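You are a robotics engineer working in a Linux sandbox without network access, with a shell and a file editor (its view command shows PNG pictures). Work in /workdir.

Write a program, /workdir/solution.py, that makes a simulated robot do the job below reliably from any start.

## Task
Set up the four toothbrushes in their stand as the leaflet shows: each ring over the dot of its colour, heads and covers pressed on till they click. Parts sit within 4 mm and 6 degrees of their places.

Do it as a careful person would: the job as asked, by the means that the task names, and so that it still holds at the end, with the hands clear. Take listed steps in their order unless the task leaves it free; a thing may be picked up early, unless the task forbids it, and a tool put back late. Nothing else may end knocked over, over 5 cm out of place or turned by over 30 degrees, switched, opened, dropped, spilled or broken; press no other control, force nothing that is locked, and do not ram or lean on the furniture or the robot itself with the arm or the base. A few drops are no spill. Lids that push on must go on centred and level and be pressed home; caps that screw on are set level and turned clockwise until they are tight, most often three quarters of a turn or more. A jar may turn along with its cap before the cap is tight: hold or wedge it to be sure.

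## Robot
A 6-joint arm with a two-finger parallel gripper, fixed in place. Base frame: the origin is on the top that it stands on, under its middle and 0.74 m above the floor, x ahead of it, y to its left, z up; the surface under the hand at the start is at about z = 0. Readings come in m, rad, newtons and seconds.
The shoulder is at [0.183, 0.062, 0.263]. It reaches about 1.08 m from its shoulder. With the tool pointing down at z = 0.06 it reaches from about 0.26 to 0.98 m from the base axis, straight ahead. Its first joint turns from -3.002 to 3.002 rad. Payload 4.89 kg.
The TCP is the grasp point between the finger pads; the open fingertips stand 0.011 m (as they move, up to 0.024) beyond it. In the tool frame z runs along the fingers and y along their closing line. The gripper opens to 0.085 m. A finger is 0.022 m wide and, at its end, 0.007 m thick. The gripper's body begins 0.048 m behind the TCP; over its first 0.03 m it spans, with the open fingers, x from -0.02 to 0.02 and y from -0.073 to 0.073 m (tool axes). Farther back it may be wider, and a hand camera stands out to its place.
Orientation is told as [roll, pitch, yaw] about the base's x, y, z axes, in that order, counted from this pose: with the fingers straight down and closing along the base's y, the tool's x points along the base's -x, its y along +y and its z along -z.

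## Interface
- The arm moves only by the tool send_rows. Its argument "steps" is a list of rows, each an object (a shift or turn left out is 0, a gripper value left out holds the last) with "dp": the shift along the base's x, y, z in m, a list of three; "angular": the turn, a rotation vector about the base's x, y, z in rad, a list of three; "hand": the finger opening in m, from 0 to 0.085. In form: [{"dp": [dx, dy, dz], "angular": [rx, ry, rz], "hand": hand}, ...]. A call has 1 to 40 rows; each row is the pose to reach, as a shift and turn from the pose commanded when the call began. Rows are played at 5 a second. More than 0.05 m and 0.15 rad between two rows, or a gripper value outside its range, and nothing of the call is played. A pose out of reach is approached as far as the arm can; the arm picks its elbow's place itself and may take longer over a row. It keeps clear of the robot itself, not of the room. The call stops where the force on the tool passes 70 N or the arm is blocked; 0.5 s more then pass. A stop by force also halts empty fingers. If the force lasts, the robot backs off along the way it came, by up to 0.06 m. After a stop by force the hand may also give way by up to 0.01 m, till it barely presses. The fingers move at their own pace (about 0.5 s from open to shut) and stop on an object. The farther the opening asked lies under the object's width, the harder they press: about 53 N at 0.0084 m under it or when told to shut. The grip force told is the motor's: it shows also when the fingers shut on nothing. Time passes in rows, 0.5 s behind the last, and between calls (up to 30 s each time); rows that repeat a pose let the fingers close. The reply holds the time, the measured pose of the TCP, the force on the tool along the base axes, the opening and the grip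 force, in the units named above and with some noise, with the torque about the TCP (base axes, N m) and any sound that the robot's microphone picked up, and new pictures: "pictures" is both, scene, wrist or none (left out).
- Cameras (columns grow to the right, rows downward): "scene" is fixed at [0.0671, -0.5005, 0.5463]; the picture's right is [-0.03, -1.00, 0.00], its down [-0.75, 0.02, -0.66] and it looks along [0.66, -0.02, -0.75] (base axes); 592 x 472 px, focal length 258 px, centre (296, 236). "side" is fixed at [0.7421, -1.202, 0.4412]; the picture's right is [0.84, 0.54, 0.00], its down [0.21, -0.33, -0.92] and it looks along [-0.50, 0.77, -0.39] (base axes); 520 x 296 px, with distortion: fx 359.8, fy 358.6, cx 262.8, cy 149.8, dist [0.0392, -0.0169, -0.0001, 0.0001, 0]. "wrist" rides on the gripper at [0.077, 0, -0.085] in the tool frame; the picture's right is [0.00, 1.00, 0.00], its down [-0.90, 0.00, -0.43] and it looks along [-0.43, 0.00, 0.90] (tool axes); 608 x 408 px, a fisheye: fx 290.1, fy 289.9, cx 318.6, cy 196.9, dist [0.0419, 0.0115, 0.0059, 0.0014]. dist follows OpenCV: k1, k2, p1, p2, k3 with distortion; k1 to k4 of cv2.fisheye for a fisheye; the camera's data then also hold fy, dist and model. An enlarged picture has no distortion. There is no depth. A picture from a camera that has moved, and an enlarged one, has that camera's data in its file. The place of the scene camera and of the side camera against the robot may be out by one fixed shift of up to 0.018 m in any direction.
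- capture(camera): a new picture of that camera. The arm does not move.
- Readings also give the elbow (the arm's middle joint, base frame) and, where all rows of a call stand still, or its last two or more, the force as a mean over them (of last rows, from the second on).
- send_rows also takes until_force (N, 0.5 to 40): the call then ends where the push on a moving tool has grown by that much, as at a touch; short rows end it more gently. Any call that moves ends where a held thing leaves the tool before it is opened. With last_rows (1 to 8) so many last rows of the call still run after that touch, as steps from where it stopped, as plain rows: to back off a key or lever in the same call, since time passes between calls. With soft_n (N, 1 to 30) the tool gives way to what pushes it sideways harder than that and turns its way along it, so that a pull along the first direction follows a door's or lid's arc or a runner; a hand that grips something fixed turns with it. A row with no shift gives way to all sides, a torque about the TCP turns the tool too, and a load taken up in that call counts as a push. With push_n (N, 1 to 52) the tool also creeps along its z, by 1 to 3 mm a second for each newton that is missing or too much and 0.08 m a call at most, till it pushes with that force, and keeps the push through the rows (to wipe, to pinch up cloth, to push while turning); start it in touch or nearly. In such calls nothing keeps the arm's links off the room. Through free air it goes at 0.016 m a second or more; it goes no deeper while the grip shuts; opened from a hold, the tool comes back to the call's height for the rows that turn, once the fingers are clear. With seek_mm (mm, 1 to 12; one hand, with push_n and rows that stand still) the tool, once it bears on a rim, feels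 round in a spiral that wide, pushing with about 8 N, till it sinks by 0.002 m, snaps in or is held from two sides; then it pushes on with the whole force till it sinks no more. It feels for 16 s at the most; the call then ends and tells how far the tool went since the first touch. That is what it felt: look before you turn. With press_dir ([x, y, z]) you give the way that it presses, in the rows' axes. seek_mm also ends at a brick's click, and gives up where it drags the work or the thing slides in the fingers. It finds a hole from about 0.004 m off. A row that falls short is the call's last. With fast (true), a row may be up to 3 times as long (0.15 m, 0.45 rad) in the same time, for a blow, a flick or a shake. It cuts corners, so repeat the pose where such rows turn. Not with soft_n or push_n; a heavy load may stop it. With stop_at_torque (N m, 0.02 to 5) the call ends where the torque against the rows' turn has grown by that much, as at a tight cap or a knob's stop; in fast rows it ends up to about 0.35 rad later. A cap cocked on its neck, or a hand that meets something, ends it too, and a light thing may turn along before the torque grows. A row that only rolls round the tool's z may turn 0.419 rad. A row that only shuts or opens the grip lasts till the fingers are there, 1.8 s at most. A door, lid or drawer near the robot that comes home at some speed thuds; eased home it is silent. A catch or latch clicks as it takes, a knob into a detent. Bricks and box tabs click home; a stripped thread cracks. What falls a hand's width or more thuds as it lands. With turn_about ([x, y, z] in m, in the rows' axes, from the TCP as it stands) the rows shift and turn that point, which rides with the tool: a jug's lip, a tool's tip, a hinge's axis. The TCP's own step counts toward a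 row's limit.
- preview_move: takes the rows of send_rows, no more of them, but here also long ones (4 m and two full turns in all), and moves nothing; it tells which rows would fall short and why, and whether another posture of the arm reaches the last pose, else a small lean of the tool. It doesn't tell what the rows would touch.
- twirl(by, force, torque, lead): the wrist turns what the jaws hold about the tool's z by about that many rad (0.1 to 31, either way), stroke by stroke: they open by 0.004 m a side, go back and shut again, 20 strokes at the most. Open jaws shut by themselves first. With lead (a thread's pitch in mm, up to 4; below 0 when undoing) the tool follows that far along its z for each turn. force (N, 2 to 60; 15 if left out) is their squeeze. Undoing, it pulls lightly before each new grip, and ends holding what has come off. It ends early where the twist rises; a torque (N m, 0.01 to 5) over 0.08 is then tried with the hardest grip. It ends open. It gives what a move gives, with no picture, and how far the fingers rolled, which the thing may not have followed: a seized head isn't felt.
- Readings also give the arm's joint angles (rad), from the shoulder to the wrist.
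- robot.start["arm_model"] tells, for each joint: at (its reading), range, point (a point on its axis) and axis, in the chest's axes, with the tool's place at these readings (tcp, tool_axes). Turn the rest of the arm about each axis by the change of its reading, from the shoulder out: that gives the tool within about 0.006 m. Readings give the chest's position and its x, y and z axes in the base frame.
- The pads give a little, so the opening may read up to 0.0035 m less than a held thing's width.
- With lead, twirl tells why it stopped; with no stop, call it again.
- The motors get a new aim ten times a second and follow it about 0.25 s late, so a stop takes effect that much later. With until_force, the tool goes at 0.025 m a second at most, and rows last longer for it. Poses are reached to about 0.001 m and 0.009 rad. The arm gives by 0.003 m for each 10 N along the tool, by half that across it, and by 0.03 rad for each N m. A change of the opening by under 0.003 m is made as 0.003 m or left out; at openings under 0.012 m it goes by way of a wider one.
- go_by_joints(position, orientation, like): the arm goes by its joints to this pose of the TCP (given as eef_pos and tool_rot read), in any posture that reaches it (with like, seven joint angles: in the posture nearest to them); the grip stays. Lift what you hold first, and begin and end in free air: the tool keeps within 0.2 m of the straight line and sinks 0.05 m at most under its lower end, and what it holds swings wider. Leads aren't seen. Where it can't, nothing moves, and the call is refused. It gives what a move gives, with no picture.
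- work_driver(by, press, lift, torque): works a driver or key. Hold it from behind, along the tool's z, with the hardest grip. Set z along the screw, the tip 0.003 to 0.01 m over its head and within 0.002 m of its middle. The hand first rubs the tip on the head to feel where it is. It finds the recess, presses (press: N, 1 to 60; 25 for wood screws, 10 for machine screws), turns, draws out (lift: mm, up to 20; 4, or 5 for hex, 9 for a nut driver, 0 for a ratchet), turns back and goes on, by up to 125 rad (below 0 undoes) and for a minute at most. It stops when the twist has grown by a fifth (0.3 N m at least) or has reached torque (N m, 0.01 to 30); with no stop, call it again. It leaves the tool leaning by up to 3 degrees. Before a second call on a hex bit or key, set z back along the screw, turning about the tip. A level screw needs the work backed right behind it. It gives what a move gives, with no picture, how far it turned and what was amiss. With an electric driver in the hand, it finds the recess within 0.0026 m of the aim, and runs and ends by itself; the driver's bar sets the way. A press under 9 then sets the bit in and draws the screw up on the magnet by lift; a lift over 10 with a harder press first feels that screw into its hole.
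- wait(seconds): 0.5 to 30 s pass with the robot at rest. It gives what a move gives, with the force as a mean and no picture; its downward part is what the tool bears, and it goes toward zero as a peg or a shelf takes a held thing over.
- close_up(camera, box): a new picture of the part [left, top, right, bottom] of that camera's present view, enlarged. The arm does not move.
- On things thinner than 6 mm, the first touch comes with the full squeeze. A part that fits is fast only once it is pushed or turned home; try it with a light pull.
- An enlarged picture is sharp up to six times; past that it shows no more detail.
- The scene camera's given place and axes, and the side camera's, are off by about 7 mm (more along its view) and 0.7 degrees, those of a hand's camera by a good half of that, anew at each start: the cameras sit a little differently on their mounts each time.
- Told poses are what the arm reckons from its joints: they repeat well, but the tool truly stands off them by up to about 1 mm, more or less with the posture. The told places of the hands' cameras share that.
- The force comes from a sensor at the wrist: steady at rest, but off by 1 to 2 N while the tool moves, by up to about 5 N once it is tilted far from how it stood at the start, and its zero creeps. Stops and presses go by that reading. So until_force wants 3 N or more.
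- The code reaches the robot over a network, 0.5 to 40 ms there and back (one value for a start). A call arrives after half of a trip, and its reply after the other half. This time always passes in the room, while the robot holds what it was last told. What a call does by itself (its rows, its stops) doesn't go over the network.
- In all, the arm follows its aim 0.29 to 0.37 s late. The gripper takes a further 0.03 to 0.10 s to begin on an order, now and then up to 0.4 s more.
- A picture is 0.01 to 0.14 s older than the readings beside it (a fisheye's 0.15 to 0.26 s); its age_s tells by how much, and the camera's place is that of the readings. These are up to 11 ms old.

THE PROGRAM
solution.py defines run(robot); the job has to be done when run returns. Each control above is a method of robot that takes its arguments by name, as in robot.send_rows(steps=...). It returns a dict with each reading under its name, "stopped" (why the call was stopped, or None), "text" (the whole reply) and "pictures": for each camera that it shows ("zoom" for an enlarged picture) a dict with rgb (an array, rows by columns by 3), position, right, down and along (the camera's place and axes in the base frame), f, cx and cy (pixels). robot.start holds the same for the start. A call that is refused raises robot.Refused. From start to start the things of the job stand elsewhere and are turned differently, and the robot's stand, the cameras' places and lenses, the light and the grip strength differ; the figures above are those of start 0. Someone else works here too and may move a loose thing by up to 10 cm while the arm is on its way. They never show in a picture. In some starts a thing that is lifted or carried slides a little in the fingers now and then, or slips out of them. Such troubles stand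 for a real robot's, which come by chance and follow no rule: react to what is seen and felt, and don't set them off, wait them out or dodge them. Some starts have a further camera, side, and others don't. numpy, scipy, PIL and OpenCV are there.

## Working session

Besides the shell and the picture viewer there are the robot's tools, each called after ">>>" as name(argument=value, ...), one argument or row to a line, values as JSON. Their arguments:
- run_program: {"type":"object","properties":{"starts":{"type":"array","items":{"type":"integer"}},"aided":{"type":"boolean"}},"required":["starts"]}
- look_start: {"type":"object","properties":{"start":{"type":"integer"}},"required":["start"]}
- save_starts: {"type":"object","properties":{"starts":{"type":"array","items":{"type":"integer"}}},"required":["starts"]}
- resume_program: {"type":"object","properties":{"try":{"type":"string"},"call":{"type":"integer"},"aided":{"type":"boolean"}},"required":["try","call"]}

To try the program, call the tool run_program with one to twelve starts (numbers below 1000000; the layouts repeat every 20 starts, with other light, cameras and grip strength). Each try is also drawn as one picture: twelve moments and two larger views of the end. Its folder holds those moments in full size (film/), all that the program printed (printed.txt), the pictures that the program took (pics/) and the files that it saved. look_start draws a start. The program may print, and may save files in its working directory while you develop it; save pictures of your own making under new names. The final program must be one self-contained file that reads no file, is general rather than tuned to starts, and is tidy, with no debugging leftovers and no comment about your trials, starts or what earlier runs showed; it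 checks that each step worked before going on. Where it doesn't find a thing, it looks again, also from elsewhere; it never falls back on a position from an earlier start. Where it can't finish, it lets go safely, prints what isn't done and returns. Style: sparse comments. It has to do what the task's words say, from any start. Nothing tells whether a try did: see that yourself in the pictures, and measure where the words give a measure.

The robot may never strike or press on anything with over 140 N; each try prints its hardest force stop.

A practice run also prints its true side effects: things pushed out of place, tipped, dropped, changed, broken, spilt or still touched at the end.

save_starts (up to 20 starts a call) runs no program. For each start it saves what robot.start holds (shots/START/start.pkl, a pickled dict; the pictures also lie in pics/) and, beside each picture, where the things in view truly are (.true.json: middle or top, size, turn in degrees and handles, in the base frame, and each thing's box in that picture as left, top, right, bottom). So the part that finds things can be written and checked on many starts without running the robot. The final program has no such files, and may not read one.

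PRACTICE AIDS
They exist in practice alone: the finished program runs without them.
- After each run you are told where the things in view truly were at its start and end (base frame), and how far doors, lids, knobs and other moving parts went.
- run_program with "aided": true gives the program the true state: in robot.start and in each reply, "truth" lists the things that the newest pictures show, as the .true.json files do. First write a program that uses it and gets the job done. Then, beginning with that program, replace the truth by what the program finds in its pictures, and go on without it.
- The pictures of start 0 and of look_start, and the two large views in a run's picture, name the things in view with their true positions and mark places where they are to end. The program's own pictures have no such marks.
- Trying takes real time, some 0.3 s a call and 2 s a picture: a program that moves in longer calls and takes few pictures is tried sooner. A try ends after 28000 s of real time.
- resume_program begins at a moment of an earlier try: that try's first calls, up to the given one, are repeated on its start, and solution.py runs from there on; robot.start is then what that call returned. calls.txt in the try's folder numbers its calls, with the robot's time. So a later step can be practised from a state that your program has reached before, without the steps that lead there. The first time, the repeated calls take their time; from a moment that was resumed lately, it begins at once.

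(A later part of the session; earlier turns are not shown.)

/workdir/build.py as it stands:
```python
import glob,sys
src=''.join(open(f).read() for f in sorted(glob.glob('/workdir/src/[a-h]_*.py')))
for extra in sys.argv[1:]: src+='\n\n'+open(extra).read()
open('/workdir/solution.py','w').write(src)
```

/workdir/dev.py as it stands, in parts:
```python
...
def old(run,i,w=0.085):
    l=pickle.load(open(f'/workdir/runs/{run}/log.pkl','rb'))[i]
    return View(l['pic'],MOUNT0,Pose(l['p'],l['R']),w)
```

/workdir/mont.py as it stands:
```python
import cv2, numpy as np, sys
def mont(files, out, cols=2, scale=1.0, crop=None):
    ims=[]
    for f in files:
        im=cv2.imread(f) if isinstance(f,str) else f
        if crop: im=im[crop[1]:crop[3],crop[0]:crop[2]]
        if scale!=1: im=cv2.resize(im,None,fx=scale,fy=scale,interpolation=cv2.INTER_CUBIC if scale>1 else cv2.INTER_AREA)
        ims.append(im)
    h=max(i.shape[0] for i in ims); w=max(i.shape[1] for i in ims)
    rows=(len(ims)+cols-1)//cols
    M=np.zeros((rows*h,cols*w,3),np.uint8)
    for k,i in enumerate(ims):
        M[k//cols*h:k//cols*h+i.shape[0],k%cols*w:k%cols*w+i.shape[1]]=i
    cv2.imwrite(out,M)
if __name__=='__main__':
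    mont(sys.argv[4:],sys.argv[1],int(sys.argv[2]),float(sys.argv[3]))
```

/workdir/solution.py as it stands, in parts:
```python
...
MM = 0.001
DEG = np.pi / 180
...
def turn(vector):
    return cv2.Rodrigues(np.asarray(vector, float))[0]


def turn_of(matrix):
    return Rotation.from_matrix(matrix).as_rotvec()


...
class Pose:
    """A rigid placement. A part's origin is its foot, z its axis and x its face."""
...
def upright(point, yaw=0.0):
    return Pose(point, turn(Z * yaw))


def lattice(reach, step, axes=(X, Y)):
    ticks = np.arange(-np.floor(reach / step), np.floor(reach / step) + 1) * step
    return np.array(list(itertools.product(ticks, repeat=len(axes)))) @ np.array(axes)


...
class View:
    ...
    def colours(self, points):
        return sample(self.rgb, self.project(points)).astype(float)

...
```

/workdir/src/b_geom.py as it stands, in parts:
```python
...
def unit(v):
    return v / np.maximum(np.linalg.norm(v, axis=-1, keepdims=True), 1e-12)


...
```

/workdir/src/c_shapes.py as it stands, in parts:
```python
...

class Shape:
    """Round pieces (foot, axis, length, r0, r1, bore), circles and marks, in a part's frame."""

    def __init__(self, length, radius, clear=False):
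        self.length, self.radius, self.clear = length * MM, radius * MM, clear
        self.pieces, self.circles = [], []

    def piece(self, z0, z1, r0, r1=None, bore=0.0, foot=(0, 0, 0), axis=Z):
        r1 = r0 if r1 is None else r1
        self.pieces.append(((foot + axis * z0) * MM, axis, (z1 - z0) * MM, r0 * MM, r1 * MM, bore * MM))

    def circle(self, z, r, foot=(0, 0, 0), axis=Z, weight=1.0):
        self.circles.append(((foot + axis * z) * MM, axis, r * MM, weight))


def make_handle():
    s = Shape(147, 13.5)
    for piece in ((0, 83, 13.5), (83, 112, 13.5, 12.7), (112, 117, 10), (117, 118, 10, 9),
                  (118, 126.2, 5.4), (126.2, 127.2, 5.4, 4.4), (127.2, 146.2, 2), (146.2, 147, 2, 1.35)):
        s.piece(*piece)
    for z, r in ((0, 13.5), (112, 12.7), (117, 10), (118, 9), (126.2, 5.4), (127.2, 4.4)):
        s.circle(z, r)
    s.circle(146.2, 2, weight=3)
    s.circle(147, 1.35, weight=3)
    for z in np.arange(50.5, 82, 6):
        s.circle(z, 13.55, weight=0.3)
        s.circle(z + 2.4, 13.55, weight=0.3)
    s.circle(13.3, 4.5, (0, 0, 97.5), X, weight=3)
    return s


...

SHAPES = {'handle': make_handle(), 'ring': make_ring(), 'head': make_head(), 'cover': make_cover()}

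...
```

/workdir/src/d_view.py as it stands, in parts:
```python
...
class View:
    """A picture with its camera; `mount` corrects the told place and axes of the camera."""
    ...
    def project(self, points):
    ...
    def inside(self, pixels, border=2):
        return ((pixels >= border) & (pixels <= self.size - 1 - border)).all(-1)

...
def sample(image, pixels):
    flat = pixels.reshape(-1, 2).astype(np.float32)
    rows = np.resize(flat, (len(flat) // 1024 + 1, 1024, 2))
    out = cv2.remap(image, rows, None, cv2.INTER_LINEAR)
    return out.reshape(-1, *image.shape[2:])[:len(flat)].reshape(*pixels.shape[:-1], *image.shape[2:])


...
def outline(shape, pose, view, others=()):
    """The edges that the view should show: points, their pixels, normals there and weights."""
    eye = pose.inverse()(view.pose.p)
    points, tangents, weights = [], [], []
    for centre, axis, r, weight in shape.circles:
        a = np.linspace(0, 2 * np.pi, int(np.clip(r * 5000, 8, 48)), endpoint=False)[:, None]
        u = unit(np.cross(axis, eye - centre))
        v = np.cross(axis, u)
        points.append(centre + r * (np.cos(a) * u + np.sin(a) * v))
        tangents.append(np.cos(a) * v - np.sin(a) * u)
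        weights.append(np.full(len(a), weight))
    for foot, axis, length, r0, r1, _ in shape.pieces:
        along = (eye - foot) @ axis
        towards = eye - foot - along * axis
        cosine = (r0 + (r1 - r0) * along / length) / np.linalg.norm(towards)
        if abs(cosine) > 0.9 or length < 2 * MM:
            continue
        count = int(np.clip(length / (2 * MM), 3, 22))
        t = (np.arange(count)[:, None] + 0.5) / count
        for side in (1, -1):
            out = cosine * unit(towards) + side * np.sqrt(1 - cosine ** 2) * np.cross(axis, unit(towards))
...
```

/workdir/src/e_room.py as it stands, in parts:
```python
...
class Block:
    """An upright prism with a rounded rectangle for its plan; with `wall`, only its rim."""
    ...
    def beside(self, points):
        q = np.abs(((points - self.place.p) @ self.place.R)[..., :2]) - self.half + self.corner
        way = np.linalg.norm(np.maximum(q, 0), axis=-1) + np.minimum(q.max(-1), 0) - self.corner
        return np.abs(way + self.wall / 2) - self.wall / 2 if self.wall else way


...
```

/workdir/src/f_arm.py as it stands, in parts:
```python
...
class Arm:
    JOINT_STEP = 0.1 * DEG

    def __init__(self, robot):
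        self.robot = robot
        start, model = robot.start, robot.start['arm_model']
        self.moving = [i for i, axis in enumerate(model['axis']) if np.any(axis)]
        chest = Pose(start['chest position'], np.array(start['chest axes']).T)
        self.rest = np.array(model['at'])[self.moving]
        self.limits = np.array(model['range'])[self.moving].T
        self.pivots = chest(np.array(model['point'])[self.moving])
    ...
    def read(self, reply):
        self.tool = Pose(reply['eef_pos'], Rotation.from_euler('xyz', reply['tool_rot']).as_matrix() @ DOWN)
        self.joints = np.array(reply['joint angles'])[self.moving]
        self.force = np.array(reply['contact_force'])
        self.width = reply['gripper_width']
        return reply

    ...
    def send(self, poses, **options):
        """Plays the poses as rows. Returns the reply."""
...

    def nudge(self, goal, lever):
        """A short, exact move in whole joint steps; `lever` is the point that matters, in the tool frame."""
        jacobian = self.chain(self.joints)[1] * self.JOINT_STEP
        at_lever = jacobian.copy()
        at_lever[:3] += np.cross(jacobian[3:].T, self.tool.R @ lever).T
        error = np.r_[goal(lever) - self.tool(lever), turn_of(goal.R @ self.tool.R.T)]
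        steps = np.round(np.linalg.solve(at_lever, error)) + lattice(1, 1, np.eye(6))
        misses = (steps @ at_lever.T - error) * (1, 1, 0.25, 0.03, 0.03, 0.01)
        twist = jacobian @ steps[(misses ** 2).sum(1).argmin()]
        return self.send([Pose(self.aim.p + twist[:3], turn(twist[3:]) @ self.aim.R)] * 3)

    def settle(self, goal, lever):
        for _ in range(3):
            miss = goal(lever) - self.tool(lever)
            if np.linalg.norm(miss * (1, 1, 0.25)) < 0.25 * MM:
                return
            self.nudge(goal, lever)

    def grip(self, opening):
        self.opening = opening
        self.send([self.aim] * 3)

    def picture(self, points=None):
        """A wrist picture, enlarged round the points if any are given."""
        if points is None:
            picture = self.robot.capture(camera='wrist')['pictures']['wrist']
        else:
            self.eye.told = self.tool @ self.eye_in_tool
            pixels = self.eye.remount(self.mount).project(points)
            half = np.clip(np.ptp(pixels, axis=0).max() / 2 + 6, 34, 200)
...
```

>>> run_program(
  starts=[0],
  aided=true,
)

```text
start 0: the program ran to its end; ended at 126 s after 122 calls; force stops 0; side effects: none; picture: runs/012_start0/film.png
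truly, at the start (base frame, m): toothbrush stand middle [0.351, -0.481, 0.018], turned -157.0 degrees; toothbrush handle middle [0.247, -0.88, 0.078], turned 90.0 degrees; blue marker ring middle [0.409, -0.815, 0.004], turned 111.0 degrees; toothbrush handle middle [0.247, -0.82, 0.078], turned 90.0 degrees; pink marker ring middle [0.323, -0.88, 0.008], turned 90.0 degrees; toothbrush handle middle [0.247, -0.76, 0.078], turned 90.0 degrees; green marker ring middle [0.323, -0.7, 0.008], turned 90.0 degrees; toothbrush handle middle [0.247, -0.7, 0.078], turned 90.0 degrees; orange marker ring middle [0.348, -0.815, 0.008], turned -17.0 degrees; sonic brush head middle [0.324, -0.3, 0.037], turned 90.0 degrees; travel cover middle [0.247, -0.3, 0.047], turned 90.0 degrees; sonic brush head middle [0.324, -0.24, 0.037], turned 90.0 degrees; travel cover middle [0.247, -0.24, 0.047], turned 90.0 degrees; sonic brush head middle [0.324, -0.18, 0.037], turned 90.0 degrees; travel cover middle [0.247, -0.18, 0.047], turned 90.0 degrees; sonic brush head middle [0.324, -0.12, 0.037], turned 90.0 degrees
truly, at the end (base frame, m): toothbrush stand middle [0.351, -0.481, 0.018], turned -157.0 degrees; toothbrush handle middle [0.247, -0.88, 0.078], turned 90.0 degrees; blue marker ring middle [0.409, -0.815, 0.004], turned 111.0 degrees; toothbrush handle middle [0.247, -0.82, 0.078], turned 90.0 degrees; pink marker ring middle [0.323, -0.88, 0.008], turned 90.0 degrees; toothbrush handle middle [0.247, -0.76, 0.078], turned 90.0 degrees; green marker ring middle [0.323, -0.7, 0.008], turned 90.0 degrees; toothbrush handle middle [0.247, -0.7, 0.078], turned 90.0 degrees; orange marker ring middle [0.348, -0.815, 0.008], turned -17.0 degrees; sonic brush head middle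 [0.324, -0.3, 0.037], turned 90.0 degrees; travel cover middle [0.247, -0.3, 0.047], turned 90.0 degrees; sonic brush head middle [0.324, -0.24, 0.037], turned 90.0 degrees; travel cover middle [0.247, -0.24, 0.047], turned 90.0 degrees; sonic brush head middle [0.324, -0.18, 0.037], turned 90.0 degrees; travel cover middle [0.247, -0.18, 0.047], turned 90.0 degrees; sonic brush head middle [0.324, -0.12, 0.037], turned 90.0 degrees
at [ 360.5 -500.9  250. ] [-57.3   0.1   0.1]
0 [360.5 360.5 361.3 361.2 361.2 362.5 362.4 362.4 362.4 360.5] others range [2.  0.2 0.4 0.1 0.1 0. ]
1 [-500.5 -500.5 -499.6 -499.6 -499.6 -498.7 -498.7 -498.7 -498.7 -500.6] others range [0.1 1.9 0.3 0.1 0.1 0. ]
2 [250.9 250.9 250.9 251.9 251.9 251.9 253.  252.9 252.9 250.7] others range [0.4 0.1 2.3 0.1 0.1 0. ]
3 [ 0.   0.   0.4  0.4  0.4  0.9  0.9  0.9  0.9 -0. ] others range [0.  0.3 0.2 1.  0.1 0.1]
4 [-0.   0.5  0.5  0.5  0.5  1.   1.   1.   1.5 -0.2] others range [0.4 0.1 0.2 0.1 1.7 0.1]
5 [ 0.   0.   0.5  0.5  0.5  1.   1.   1.   1.6 -0.1] others range [0.  0.1 0.1 0.  0.  1.7]
at [ 279.9 -620.7  270.6] [-125.8   17.1   -0.3]
0 [279.9 281.3 281.2 281.2 281.2 282.  281.9 281.9 283.2 279.9] others range [3.3 0.2 0.4 0.  0.  0.1]
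1 [-619.8 -619.8 -619.8 -619.8 -618.7 -618.7 -618.7 -617.7 -617.7 -620.3] others range [0.2 2.6 0.6 0.1 0.1 0.1]
2 [270.7 270.7 271.8 271.7 271.7 272.5 272.4 272.4 273.5 270.3] others range [0.2 0.1 3.2 0.  0.  0. ]
3 [-0.  -0.  -0.   0.5  0.5  0.5  1.   1.   1.   0. ] others range [0.  0.3 0.1 1.  0.1 0.1]
4 [-0.  -0.  -0.   0.6  0.6  0.6  1.1  1.1  1.1  0. ] others range [0.2 0.1 0.1 0.1 1.1 0.1]
5 [-0.4  0.1  0.1  0.1  0.6  0.6  0.6  1.1  1.1  0. ] others range [0.1 0.3 0.7 0.1 0.1 1.5]
```

```bash
cd /workdir && python3 - <<'EOF'
s=open('/workdir/src/f_arm.py').read()
a=s.index('    def nudge('); b=s.index('    def grip(')
s=s[:a]+'''    def settle(self, goal, lever):
        """Puts the point `lever` of the tool exactly in place. The arm moves in whole steps of
        shift and turn, so a slight tilt makes up what lies between two shifts."""
        for _ in range(3):
            twist = turn_of(goal.R @ self.tool.R.T)
            turns = np.vstack([np.zeros(3), np.round(twist / self.TURN_STEP) + lattice(1, 1)]) * self.TURN_STEP
            left = goal(lever) - self.tool(lever) - np.cross(turns, self.tool.R @ lever)
            shifts = np.round(left / self.SHIFT_STEP) * self.SHIFT_STEP
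            cost = np.hypot(np.linalg.norm((left - shifts)[:, :2], axis=1), 0.012 * np.linalg.norm(turns - twist, axis=1))
            best = cost.argmin()
            if cost[0] < cost[best] + 0.1 * MM and not shifts[0, :2].any() and abs(shifts[0, 2]) < 1.5 * MM:
                return
            self.shift(shifts[best], turns[best])

    def shift(self, by, twist=np.zeros(3)):
        return self.send([Pose(self.aim.p + by, turn(twist) @ self.aim.R)] * 2)

'''+s[b:]
s=s.replace("    JOINT_STEP = 0.1 * DEG\n","    SHIFT_STEP, TURN_STEP = MM, 0.5 * DEG\n")
open('/workdir/src/f_arm.py','w').write(s)
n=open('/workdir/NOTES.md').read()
n+="- CORRECTION: no joint quantisation (readings are rounded); the Cartesian aim moves in whole 1 mm / 0.5 deg steps (base axes), repeatable to 0.15 mm. preview_move text has 'every row is in reach'. build.py concatenates src/[a-h]_*.py (+extras) into solution.py.\n"
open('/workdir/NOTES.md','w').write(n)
EOF
cat > t2.py <<'EOF'
from dev import *
def ortho(v,pose,hx,hy,res):
    a=np.arange(-hx,hx+res/2,res); b=np.arange(hy,-hy-res/2,-res)
    G=pose(a[None,:,None]*X+b[:,None,None]*Y)
    return (255*(v.colours(G)[...,::-1]/255)**0.7).astype(np.uint8)
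ims=[]
S=upright([0.351,-0.481,0.0365],-157*DEG)
for i in (1,9):
    ims.append(ortho(old('004_start0',i),S,0.14,0.05,0.0002))
mont(ims,'v/a.png',1)
L=pickle.load(open('runs/003_start0/log.pkl','rb'))
for i,l in enumerate(L): print(i,l['p'],l['box'])
EOF
python3 t2.py
```

```text
0 [ 0.35 -0.48  0.25] None
1 [ 0.35 -0.48  0.2 ] None
2 [ 0.35 -0.48  0.2 ] None
3 [ 0.35 -0.48  0.2 ] None
4 [ 0.35 -0.48  0.12] None
5 [ 0.26 -0.76  0.25] None
6 [ 0.25 -0.76  0.19] None
7 [ 0.25 -0.76  0.19] [268, 130, 368, 200]
8 [ 0.25 -0.76  0.19] [218, 60, 418, 260]
9 [ 0.3  -0.24  0.22] None
10 [ 0.32 -0.24  0.13] None
11 [ 0.32 -0.24  0.13] [268, 130, 368, 200]
12 [ 0.32 -0.24  0.13] [218, 60, 418, 260]
13 [ 0.25 -0.24  0.14] None
14 [ 0.25 -0.24  0.14] [218, 100, 418, 260]
```

View /workdir/v/a.png

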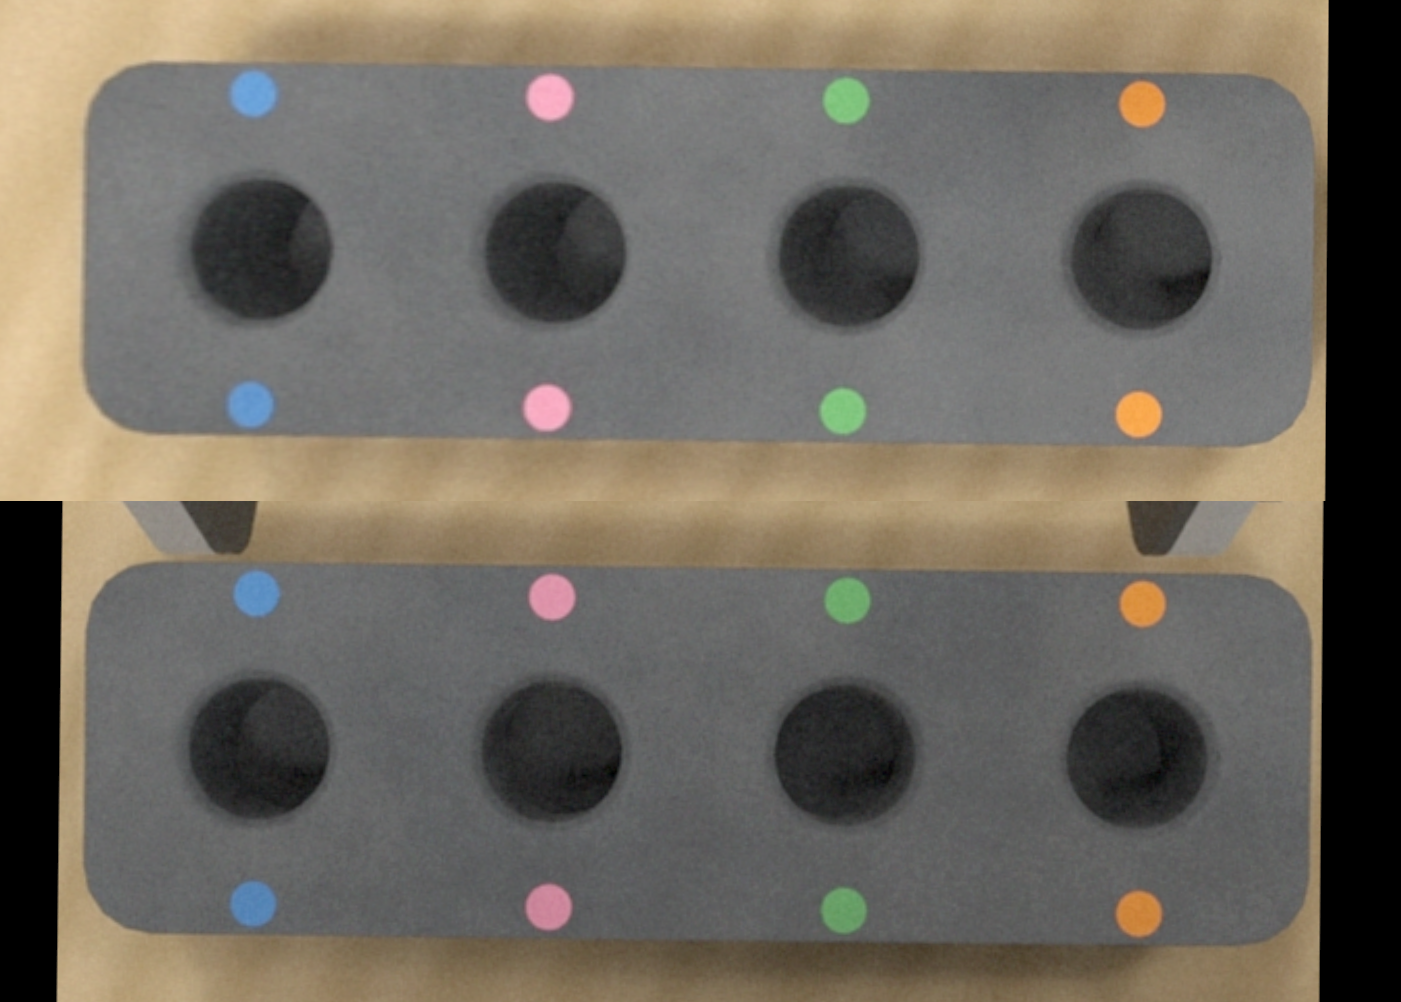

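```bash
cd /workdir && cat > t2.py <<'EOF'
from dev import *
def ortho(v,pose,hx,hy,res):
    a=np.arange(-hx,hx+res/2,res); b=np.arange(hy,-hy-res/2,-res)
    G=pose(a[None,:,None]*X+b[:,None,None]*Y)
    return (255*(v.colours(G)[...,::-1]/255)**0.7).astype(np.uint8)
ims=[]
for i,c in ((9,(0.2855,-0.21)),(5,(0.285,-0.79))):
    im=ortho(old('003_start0',i),upright([*c,0.0116],90*DEG),0.14,0.09,0.0003)
    for x in (-122,122):
        for y in (-73,73): cv2.drawMarker(im,(int((x+140)/0.3),int((90-y)/0.3)),(0,0,255),0,60,1)
    ims.append(im)
mont(ims,'v/a.png',2)
EOF
python3 t2.py
```

```text
(no output)
```

View /workdir/v/a.png

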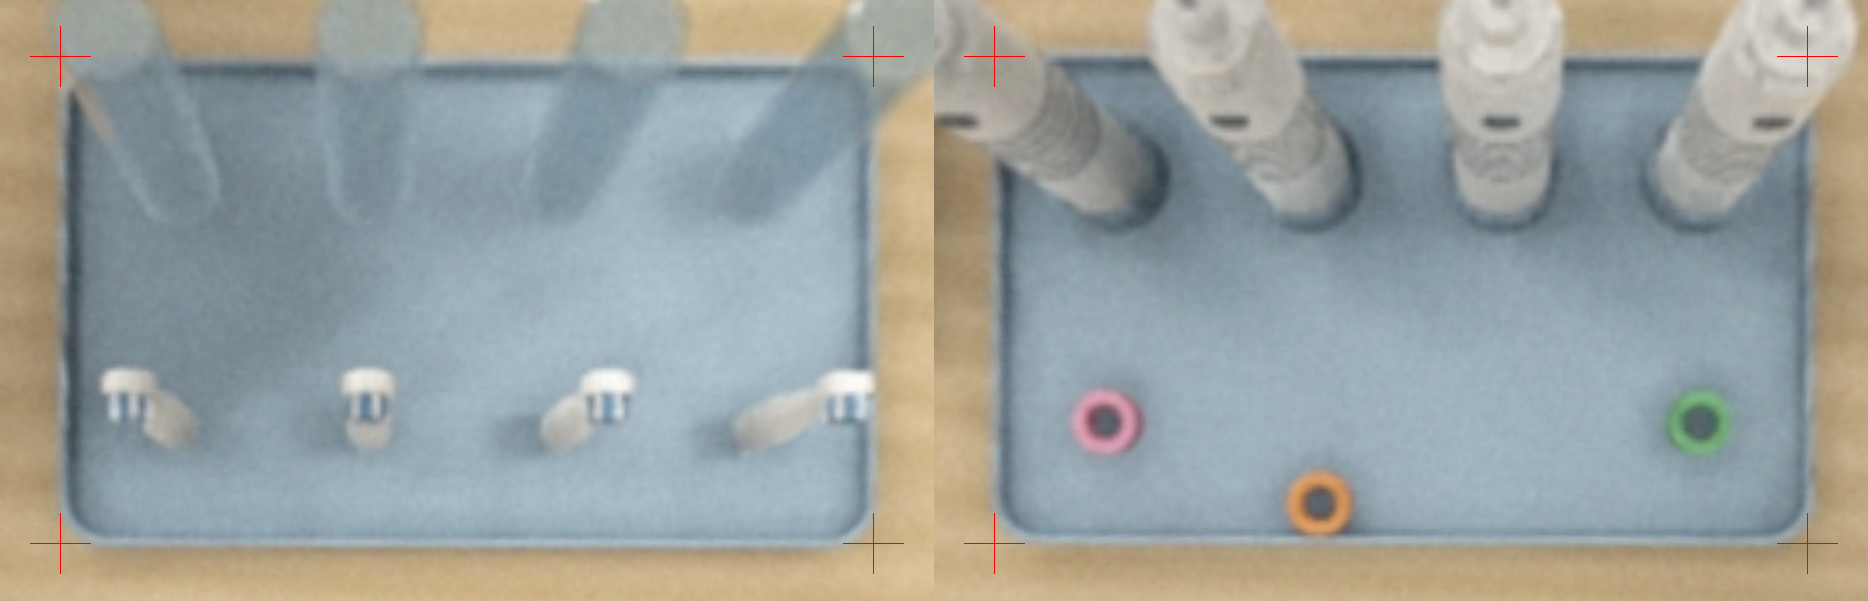

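```bash
cd /workdir && python3 - <<'EOF'
s=open('/workdir/src/c_shapes.py').read()
s=s.replace('''"""Round pieces (foot, axis, length, r0, r1, bore), circles and marks, in a part's frame."""''','''"""Round pieces (foot, axis, length, r0, r1, bore), circles and lines, in a thing's frame."""''')
s=s.replace("self.pieces, self.circles = [], []","self.pieces, self.circles, self.lines = [], [], []")
s=s.replace('''

def make_handle():''','''
    def rectangle(self, z, half, corner):
        for a, b, side in ((0, 1, 1), (0, 1, -1), (1, 0, 1), (1, 0, -1)):
            ends = np.full((2, 3), float(z))
            ends[:, a], ends[:, b] = (corner - half[a], half[a] - corner), side * half[b]
            self.lines.append(ends * MM)


def make_stand():
    s = Shape(36.5, 0, clear=True)
    for dot in DOTS.reshape(-1, 3):
        s.circle(0, 4.6, dot / MM)
    return s


def make_tray():
    s = Shape(11.6, 0, clear=True)
    s.rectangle(11.6, TRAY_HALF / MM, 16)
    s.rectangle(11.6, TRAY_HALF / MM - 2.7, 16)
    return s


def make_handle():''')
s=s.replace('''class Shape:''','''# The stand and the trays face along x, like the parts in them.
HOLES = np.array([(0, y, 8) for y in (-88.5, -29.5, 29.5, 88.5)]) * MM
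DOTS = HOLES[:, None] + np.array([(31, 0, 28.5), (-31, 0, 28.5)]) * MM
STAND_HALF, TRAY_HALF = np.array([37.5, 123.5]) * MM, np.array([73, 122]) * MM
TRAY_FLOOR, TRAY_RIM, CUP_TOP = 4.4 * MM, 11.6 * MM, 24 * MM
BACK_ROW, FRONT_ROW = (np.array([(x, y, 4.4) for y in (-90, -30, 30, 90)]) * MM for x in (-38, 38))
COLOURS = {'blue': (75, 135, 210), 'pink': (230, 135, 170), 'green': (90, 180, 95), 'orange': (240, 135, 45)}


class Shape:''')
s=s.replace("SHAPES = {","STAND, TRAY = make_stand(), make_tray()\nSHAPES = {")
open('/workdir/src/c_shapes.py','w').write(s)
s=open('/workdir/src/d_view.py').read()
s=s.replace('''    for foot, axis, length, r0, r1, _ in shape.pieces:
        along''','''    for a, b in shape.lines:
        points.append(np.linspace(a, b, 30))
        tangents.append(np.tile(unit(b - a), (30, 1)))
        weights.append(np.ones(30))
    for foot, axis, length, r0, r1, _ in shape.pieces:
        along''')
s=s.replace("int(np.clip(r * 5000, 8, 48))","int(np.clip(r * 5000, 8, 40))")
open('/workdir/src/d_view.py','w').write(s)
EOF
cat > src/g_find.py <<'EOF'


# ---------------------------------------------------------------- finding things

def top_view(view, middle, reach, step):
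    """The picture laid onto the level plane through `middle`: places, colours and which are in sight."""
    ticks = np.arange(-reach, reach, step)
    places = middle + ticks[None, :, None] * X + ticks[:, None, None] * Y
    pixels = view.project(places)
    ahead = (places - view.pose.p) @ view.pose.R[:, 2] > 0
    return places, sample(view.rgb, pixels).astype(np.float32), view.inside(pixels) & ahead


def peaks_of(score, spacing, count):
    score, found = score.copy(), []
    for _ in range(count):
        at = np.unravel_index(score.argmax(), score.shape)
        found.append(at)
        cv2.circle(score, (int(at[1]), int(at[0])), int(spacing), -1e9, -1)
    return found


def find_slabs(view, shape, count):
    """Rough places of the dark stand or of the blue trays on the wooden top, with their merit."""
    step, along = 5 * MM, view.pose.R[:, 2]
    middle = (view.pose.p + unit(along * (1, 1, 0) + 1e-9) * 0.3) * (1, 1, 0) + Z * shape.length * 0.7
    places, rgb, seen = top_view(view, middle, 0.8, step)
    blueness = (rgb[..., 2] - rgb[..., 0]) / (rgb[..., 2] + rgb[..., 0] + 20)
    light = rgb.sum(-1) / 3
    wood = seen & (blueness < -0.12) & (light > 50)
    if wood.sum() < 500:
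        return []
    if shape is STAND:
        half, own = STAND_HALF, (light < 0.72 * np.median(light[wood])) & (np.abs(blueness) < 0.15) & (light > 12)
    else:
        half, own = TRAY_HALF, (blueness > 0.04) & (light > 0.4 * np.median(light[wood]))
    own, wood = (own & seen).astype(np.float32), wood.astype(np.float32)
    ticks = np.arange(-36, 37) * step
    patch = ticks[None, :, None] * X + ticks[:, None, None] * Y
    yaws, scores = np.arange(-90, 90, 4) * DEG, []
    for yaw in yaws:
        way = Block(upright((0, 0, 0), yaw), half, 14 * MM, 0).beside(patch)
        inner, rim = ((mask / mask.sum()).astype(np.float32) for mask in (way < 0, (way > 0) & (way < 0.03)))
        scores.append(cv2.filter2D(own, -1, inner) * cv2.filter2D(1 + wood - own, -1, rim) / 2)
    best, which = np.max(scores, 0), np.argmax(scores, 0)
    return [(best[at], upright(places[at] * (1, 1, 0), yaws[which[at]])) for at in peaks_of(best, 0.12 / step, count)]
EOF
cat > t3.py <<'EOF'
from dev import *
import json,time
def truth(s):
    T={}
    for c in ['scene','side','wrist']:
        for x in json.load(open(f'shots/{s}/pics/000_{c}.true.json'))['things']: T[(x['name'],tuple(x['centre']))]=x
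    return list(T.values())
if __name__=='__main__':
  for s in range(20):
    d=pickle.load(open(f'shots/{s}/start.pkl','rb')); T=truth(s)
    st=[t for t in T if 'stand' in t['name']][0]
    tr=[np.mean([t['centre'] for t in T if n in t['name']],0)+(sg*0.038,0,0) for n,sg in (('handle',1),('head',-1))]
    out=[]
    for c in ('scene','side'):
        v=View(d['pictures'][c]); t=time.time()
        out+=[c]+['%.2f(%3.0f,%3.0f)'%(q,np.linalg.norm((p.p-st['centre'])[:2])*1000,(p.yaw/DEG+90-st['yaw']+90)%180-90) for q,p in find_slabs(v,STAND,2)]
        out+=['|']+['%.2f(%3.0f)'%(q,min(np.linalg.norm((p.p-x)[:2]) for x in tr)*1000) for q,p in find_slabs(v,TRAY,3)]
    print(s,*out,round(time.time()-t,1))
EOF
python3 t3.py
```

```text
0 scene 0.85( 11,  1) 0.49(423, 65) | 0.82(  4) 0.57(  5) 0.40(116) side 0.65( 29,  1) 0.46(371, 65) | 0.68(  5) 0.57(  5) 0.33(125) 1.0
1 scene 0.79( 13, -1) 0.50(462,-73) | 0.77( 12) 0.69(  8) 0.44(116) side 0.51( 28,  7) 0.42( 95, -1) | 0.52( 16) 0.44( 83) 0.41(422) 1.0
2 scene 0.89( 10,  0) 0.50(551,-84) | 0.88( 13) 0.74(  6) 0.45(126) side 0.57(426,-84) 0.55( 16,  0) | 0.67( 10) 0.53( 13) 0.30(133) 1.0
3 scene 0.87(  9, -2) 0.50(504,  6) | 0.83(  8) 0.69( 12) 0.39(125) side 0.57( 20,  2) 0.40(106,-66) | 0.62(  4) 0.61( 20) 0.28(138) 1.1
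4 scene 0.90( 10, -1) 0.50(590,-41) | 0.83( 10) 0.70( 20) 0.37(128) side 0.78( 38, -5) 0.59( 90, -1) | 0.64( 15) 0.59( 24) 0.32( 98) 1.1
5 scene 0.77( 11, -3) 0.42(311, 21) | 0.80( 10) 0.54(  4) 0.38(123) side 0.56( 22, -3) 0.42(101, 33) | 0.65(  5) 0.57(  9) 0.31(128) 1.1
6 scene 0.87(  4, -1) 0.45(876, 83) | 0.82(  8) 0.58(  5) 0.38(116) side 0.68( 62, -1) 0.45(507, 47) | 0.60(  5) 0.30(122) 0.28(118) 1.0
7 scene 0.87( 20, -2) 0.50(521, 38) | 0.80( 16) 0.68( 15) 0.39(129) side 0.50(435, 42) 0.48( 37, -2) | 0.67( 13) 0.50( 16) 0.32(129) 1.0
8 scene 0.78( 12, -2) 0.53(645, 58) | 0.78(  7) 0.53(  9) 0.36(124) side 0.64( 30,-10) 0.62(330,-42) | 0.59(  2) 0.57( 16) 0.26(121) 1.0
9 scene 0.86( 23, -1) 0.46(323, 35) | 0.81( 14) 0.60( 15) 0.39(119) side 0.58( 15, -1) 0.49(410, 39) | 0.68( 10) 0.55(  5) 0.32(119) 1.0
10 scene 0.82( 18, -1) 0.48(502, -9) | 0.81( 13) 0.65( 15) 0.39(132) side 0.56( 47,  7) 0.40(389, -9) | 0.58( 26) 0.33(143) 0.27( 95) 1.0
11 scene 0.90(  5,  1) 0.52(553, 85) | 0.84(  1) 0.65(  5) 0.39(122) side 0.54(403, 85) 0.45(118, 81) | 0.60( 22) 0.28(139) 0.26(110) 1.0
12 scene 0.87( 12, -1) 0.50(559,-85) | 0.82( 12) 0.73( 17) 0.42(131) side 0.59(583, 55) 0.58( 44, -1) | 0.65( 18) 0.56( 27) 0.34( 96) 1.1
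13 scene 0.90( 28, -1) 0.60(720,-61) | 0.76( 29) 0.66( 29) 0.35(150) side 0.73( 44, -1) 0.49(642, 27) | 0.66( 14) 0.46( 34) 0.31(133) 1.0
14 scene 0.81(  4,  0) 0.42(1037, 56) | 0.82( 11) 0.65(  5) 0.38(120) side 0.79( 33,  4) 0.49( 90,  4) | 0.73(  5) 0.66( 13) 0.32(133) 1.1
15 scene 0.87( 18,  0) 0.49(510,-72) | 0.81( 21) 0.76( 11) 0.39(139) side 0.46(317,-76) 0.46( 31,  0) | 0.62(  7) 0.47( 42) 0.28(127) 1.1
16 scene 0.83( 18,  2) 0.45(431,-34) | 0.77(  7) 0.50( 13) 0.40(122) side 0.75( 18, -2) 0.56(114, -2) | 0.63( 12) 0.61( 25) 0.29(144) 1.1
17 scene 0.86( 13,  0) 0.43(134, -4) | 0.86( 11) 0.55( 10) 0.38(113) side 0.68( 24, -4) 0.49(107,-12) | 0.65( 13) 0.63( 13) 0.30(133) 1.0
18 scene 0.87( 14, -1) 0.49(513, 79) | 0.84(  9) 0.68( 11) 0.39(129) side 0.52( 51, -1) 0.45(445, 79) | 0.78(  4) 0.57(  8) 0.38(118) 1.0
19 scene 0.81(  6,  1) 0.56(508, 73) | 0.80(  7) 0.64( 12) 0.44(382) side 0.63(609, 85) 0.60( 22,  5) | 0.67(  9) 0.59(  8) 0.33(115) 1.0
```

```bash
cd /workdir && cat > t4.py <<'EOF'
from t3 import *
ims=[]
for s in range(20):
    d=pickle.load(open(f'shots/{s}/start.pkl','rb')); v=View(d['pictures']['scene'])
    xs=np.arange(0.7,-0.3,-0.004); ys=np.arange(0.2,-1.3,-0.004)
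    G=xs[:,None,None]*X+ys[None,:,None]*Y
    im=v.colours(G)[...,::-1].astype(np.uint8).copy()
    for x in np.arange(-0.2,0.7,0.1): cv2.line(im,(0,int((0.7-x)/0.004+.5)),(999,int((0.7-x)/0.004+.5)),(0,0,255) if abs(x)<0.01 else (90,90,90),1)
    for y in (0,-0.5,-1): cv2.line(im,(int((0.2-y)/0.004),0),(int((0.2-y)/0.004),999),(90,90,90),1)
    cv2.putText(im,str(s),(3,20),0,0.7,(0,255,0),2); ims.append(im)
mont(ims,'v/a.png',5)
EOF
python3 t4.py
```

```text
(no output)
```

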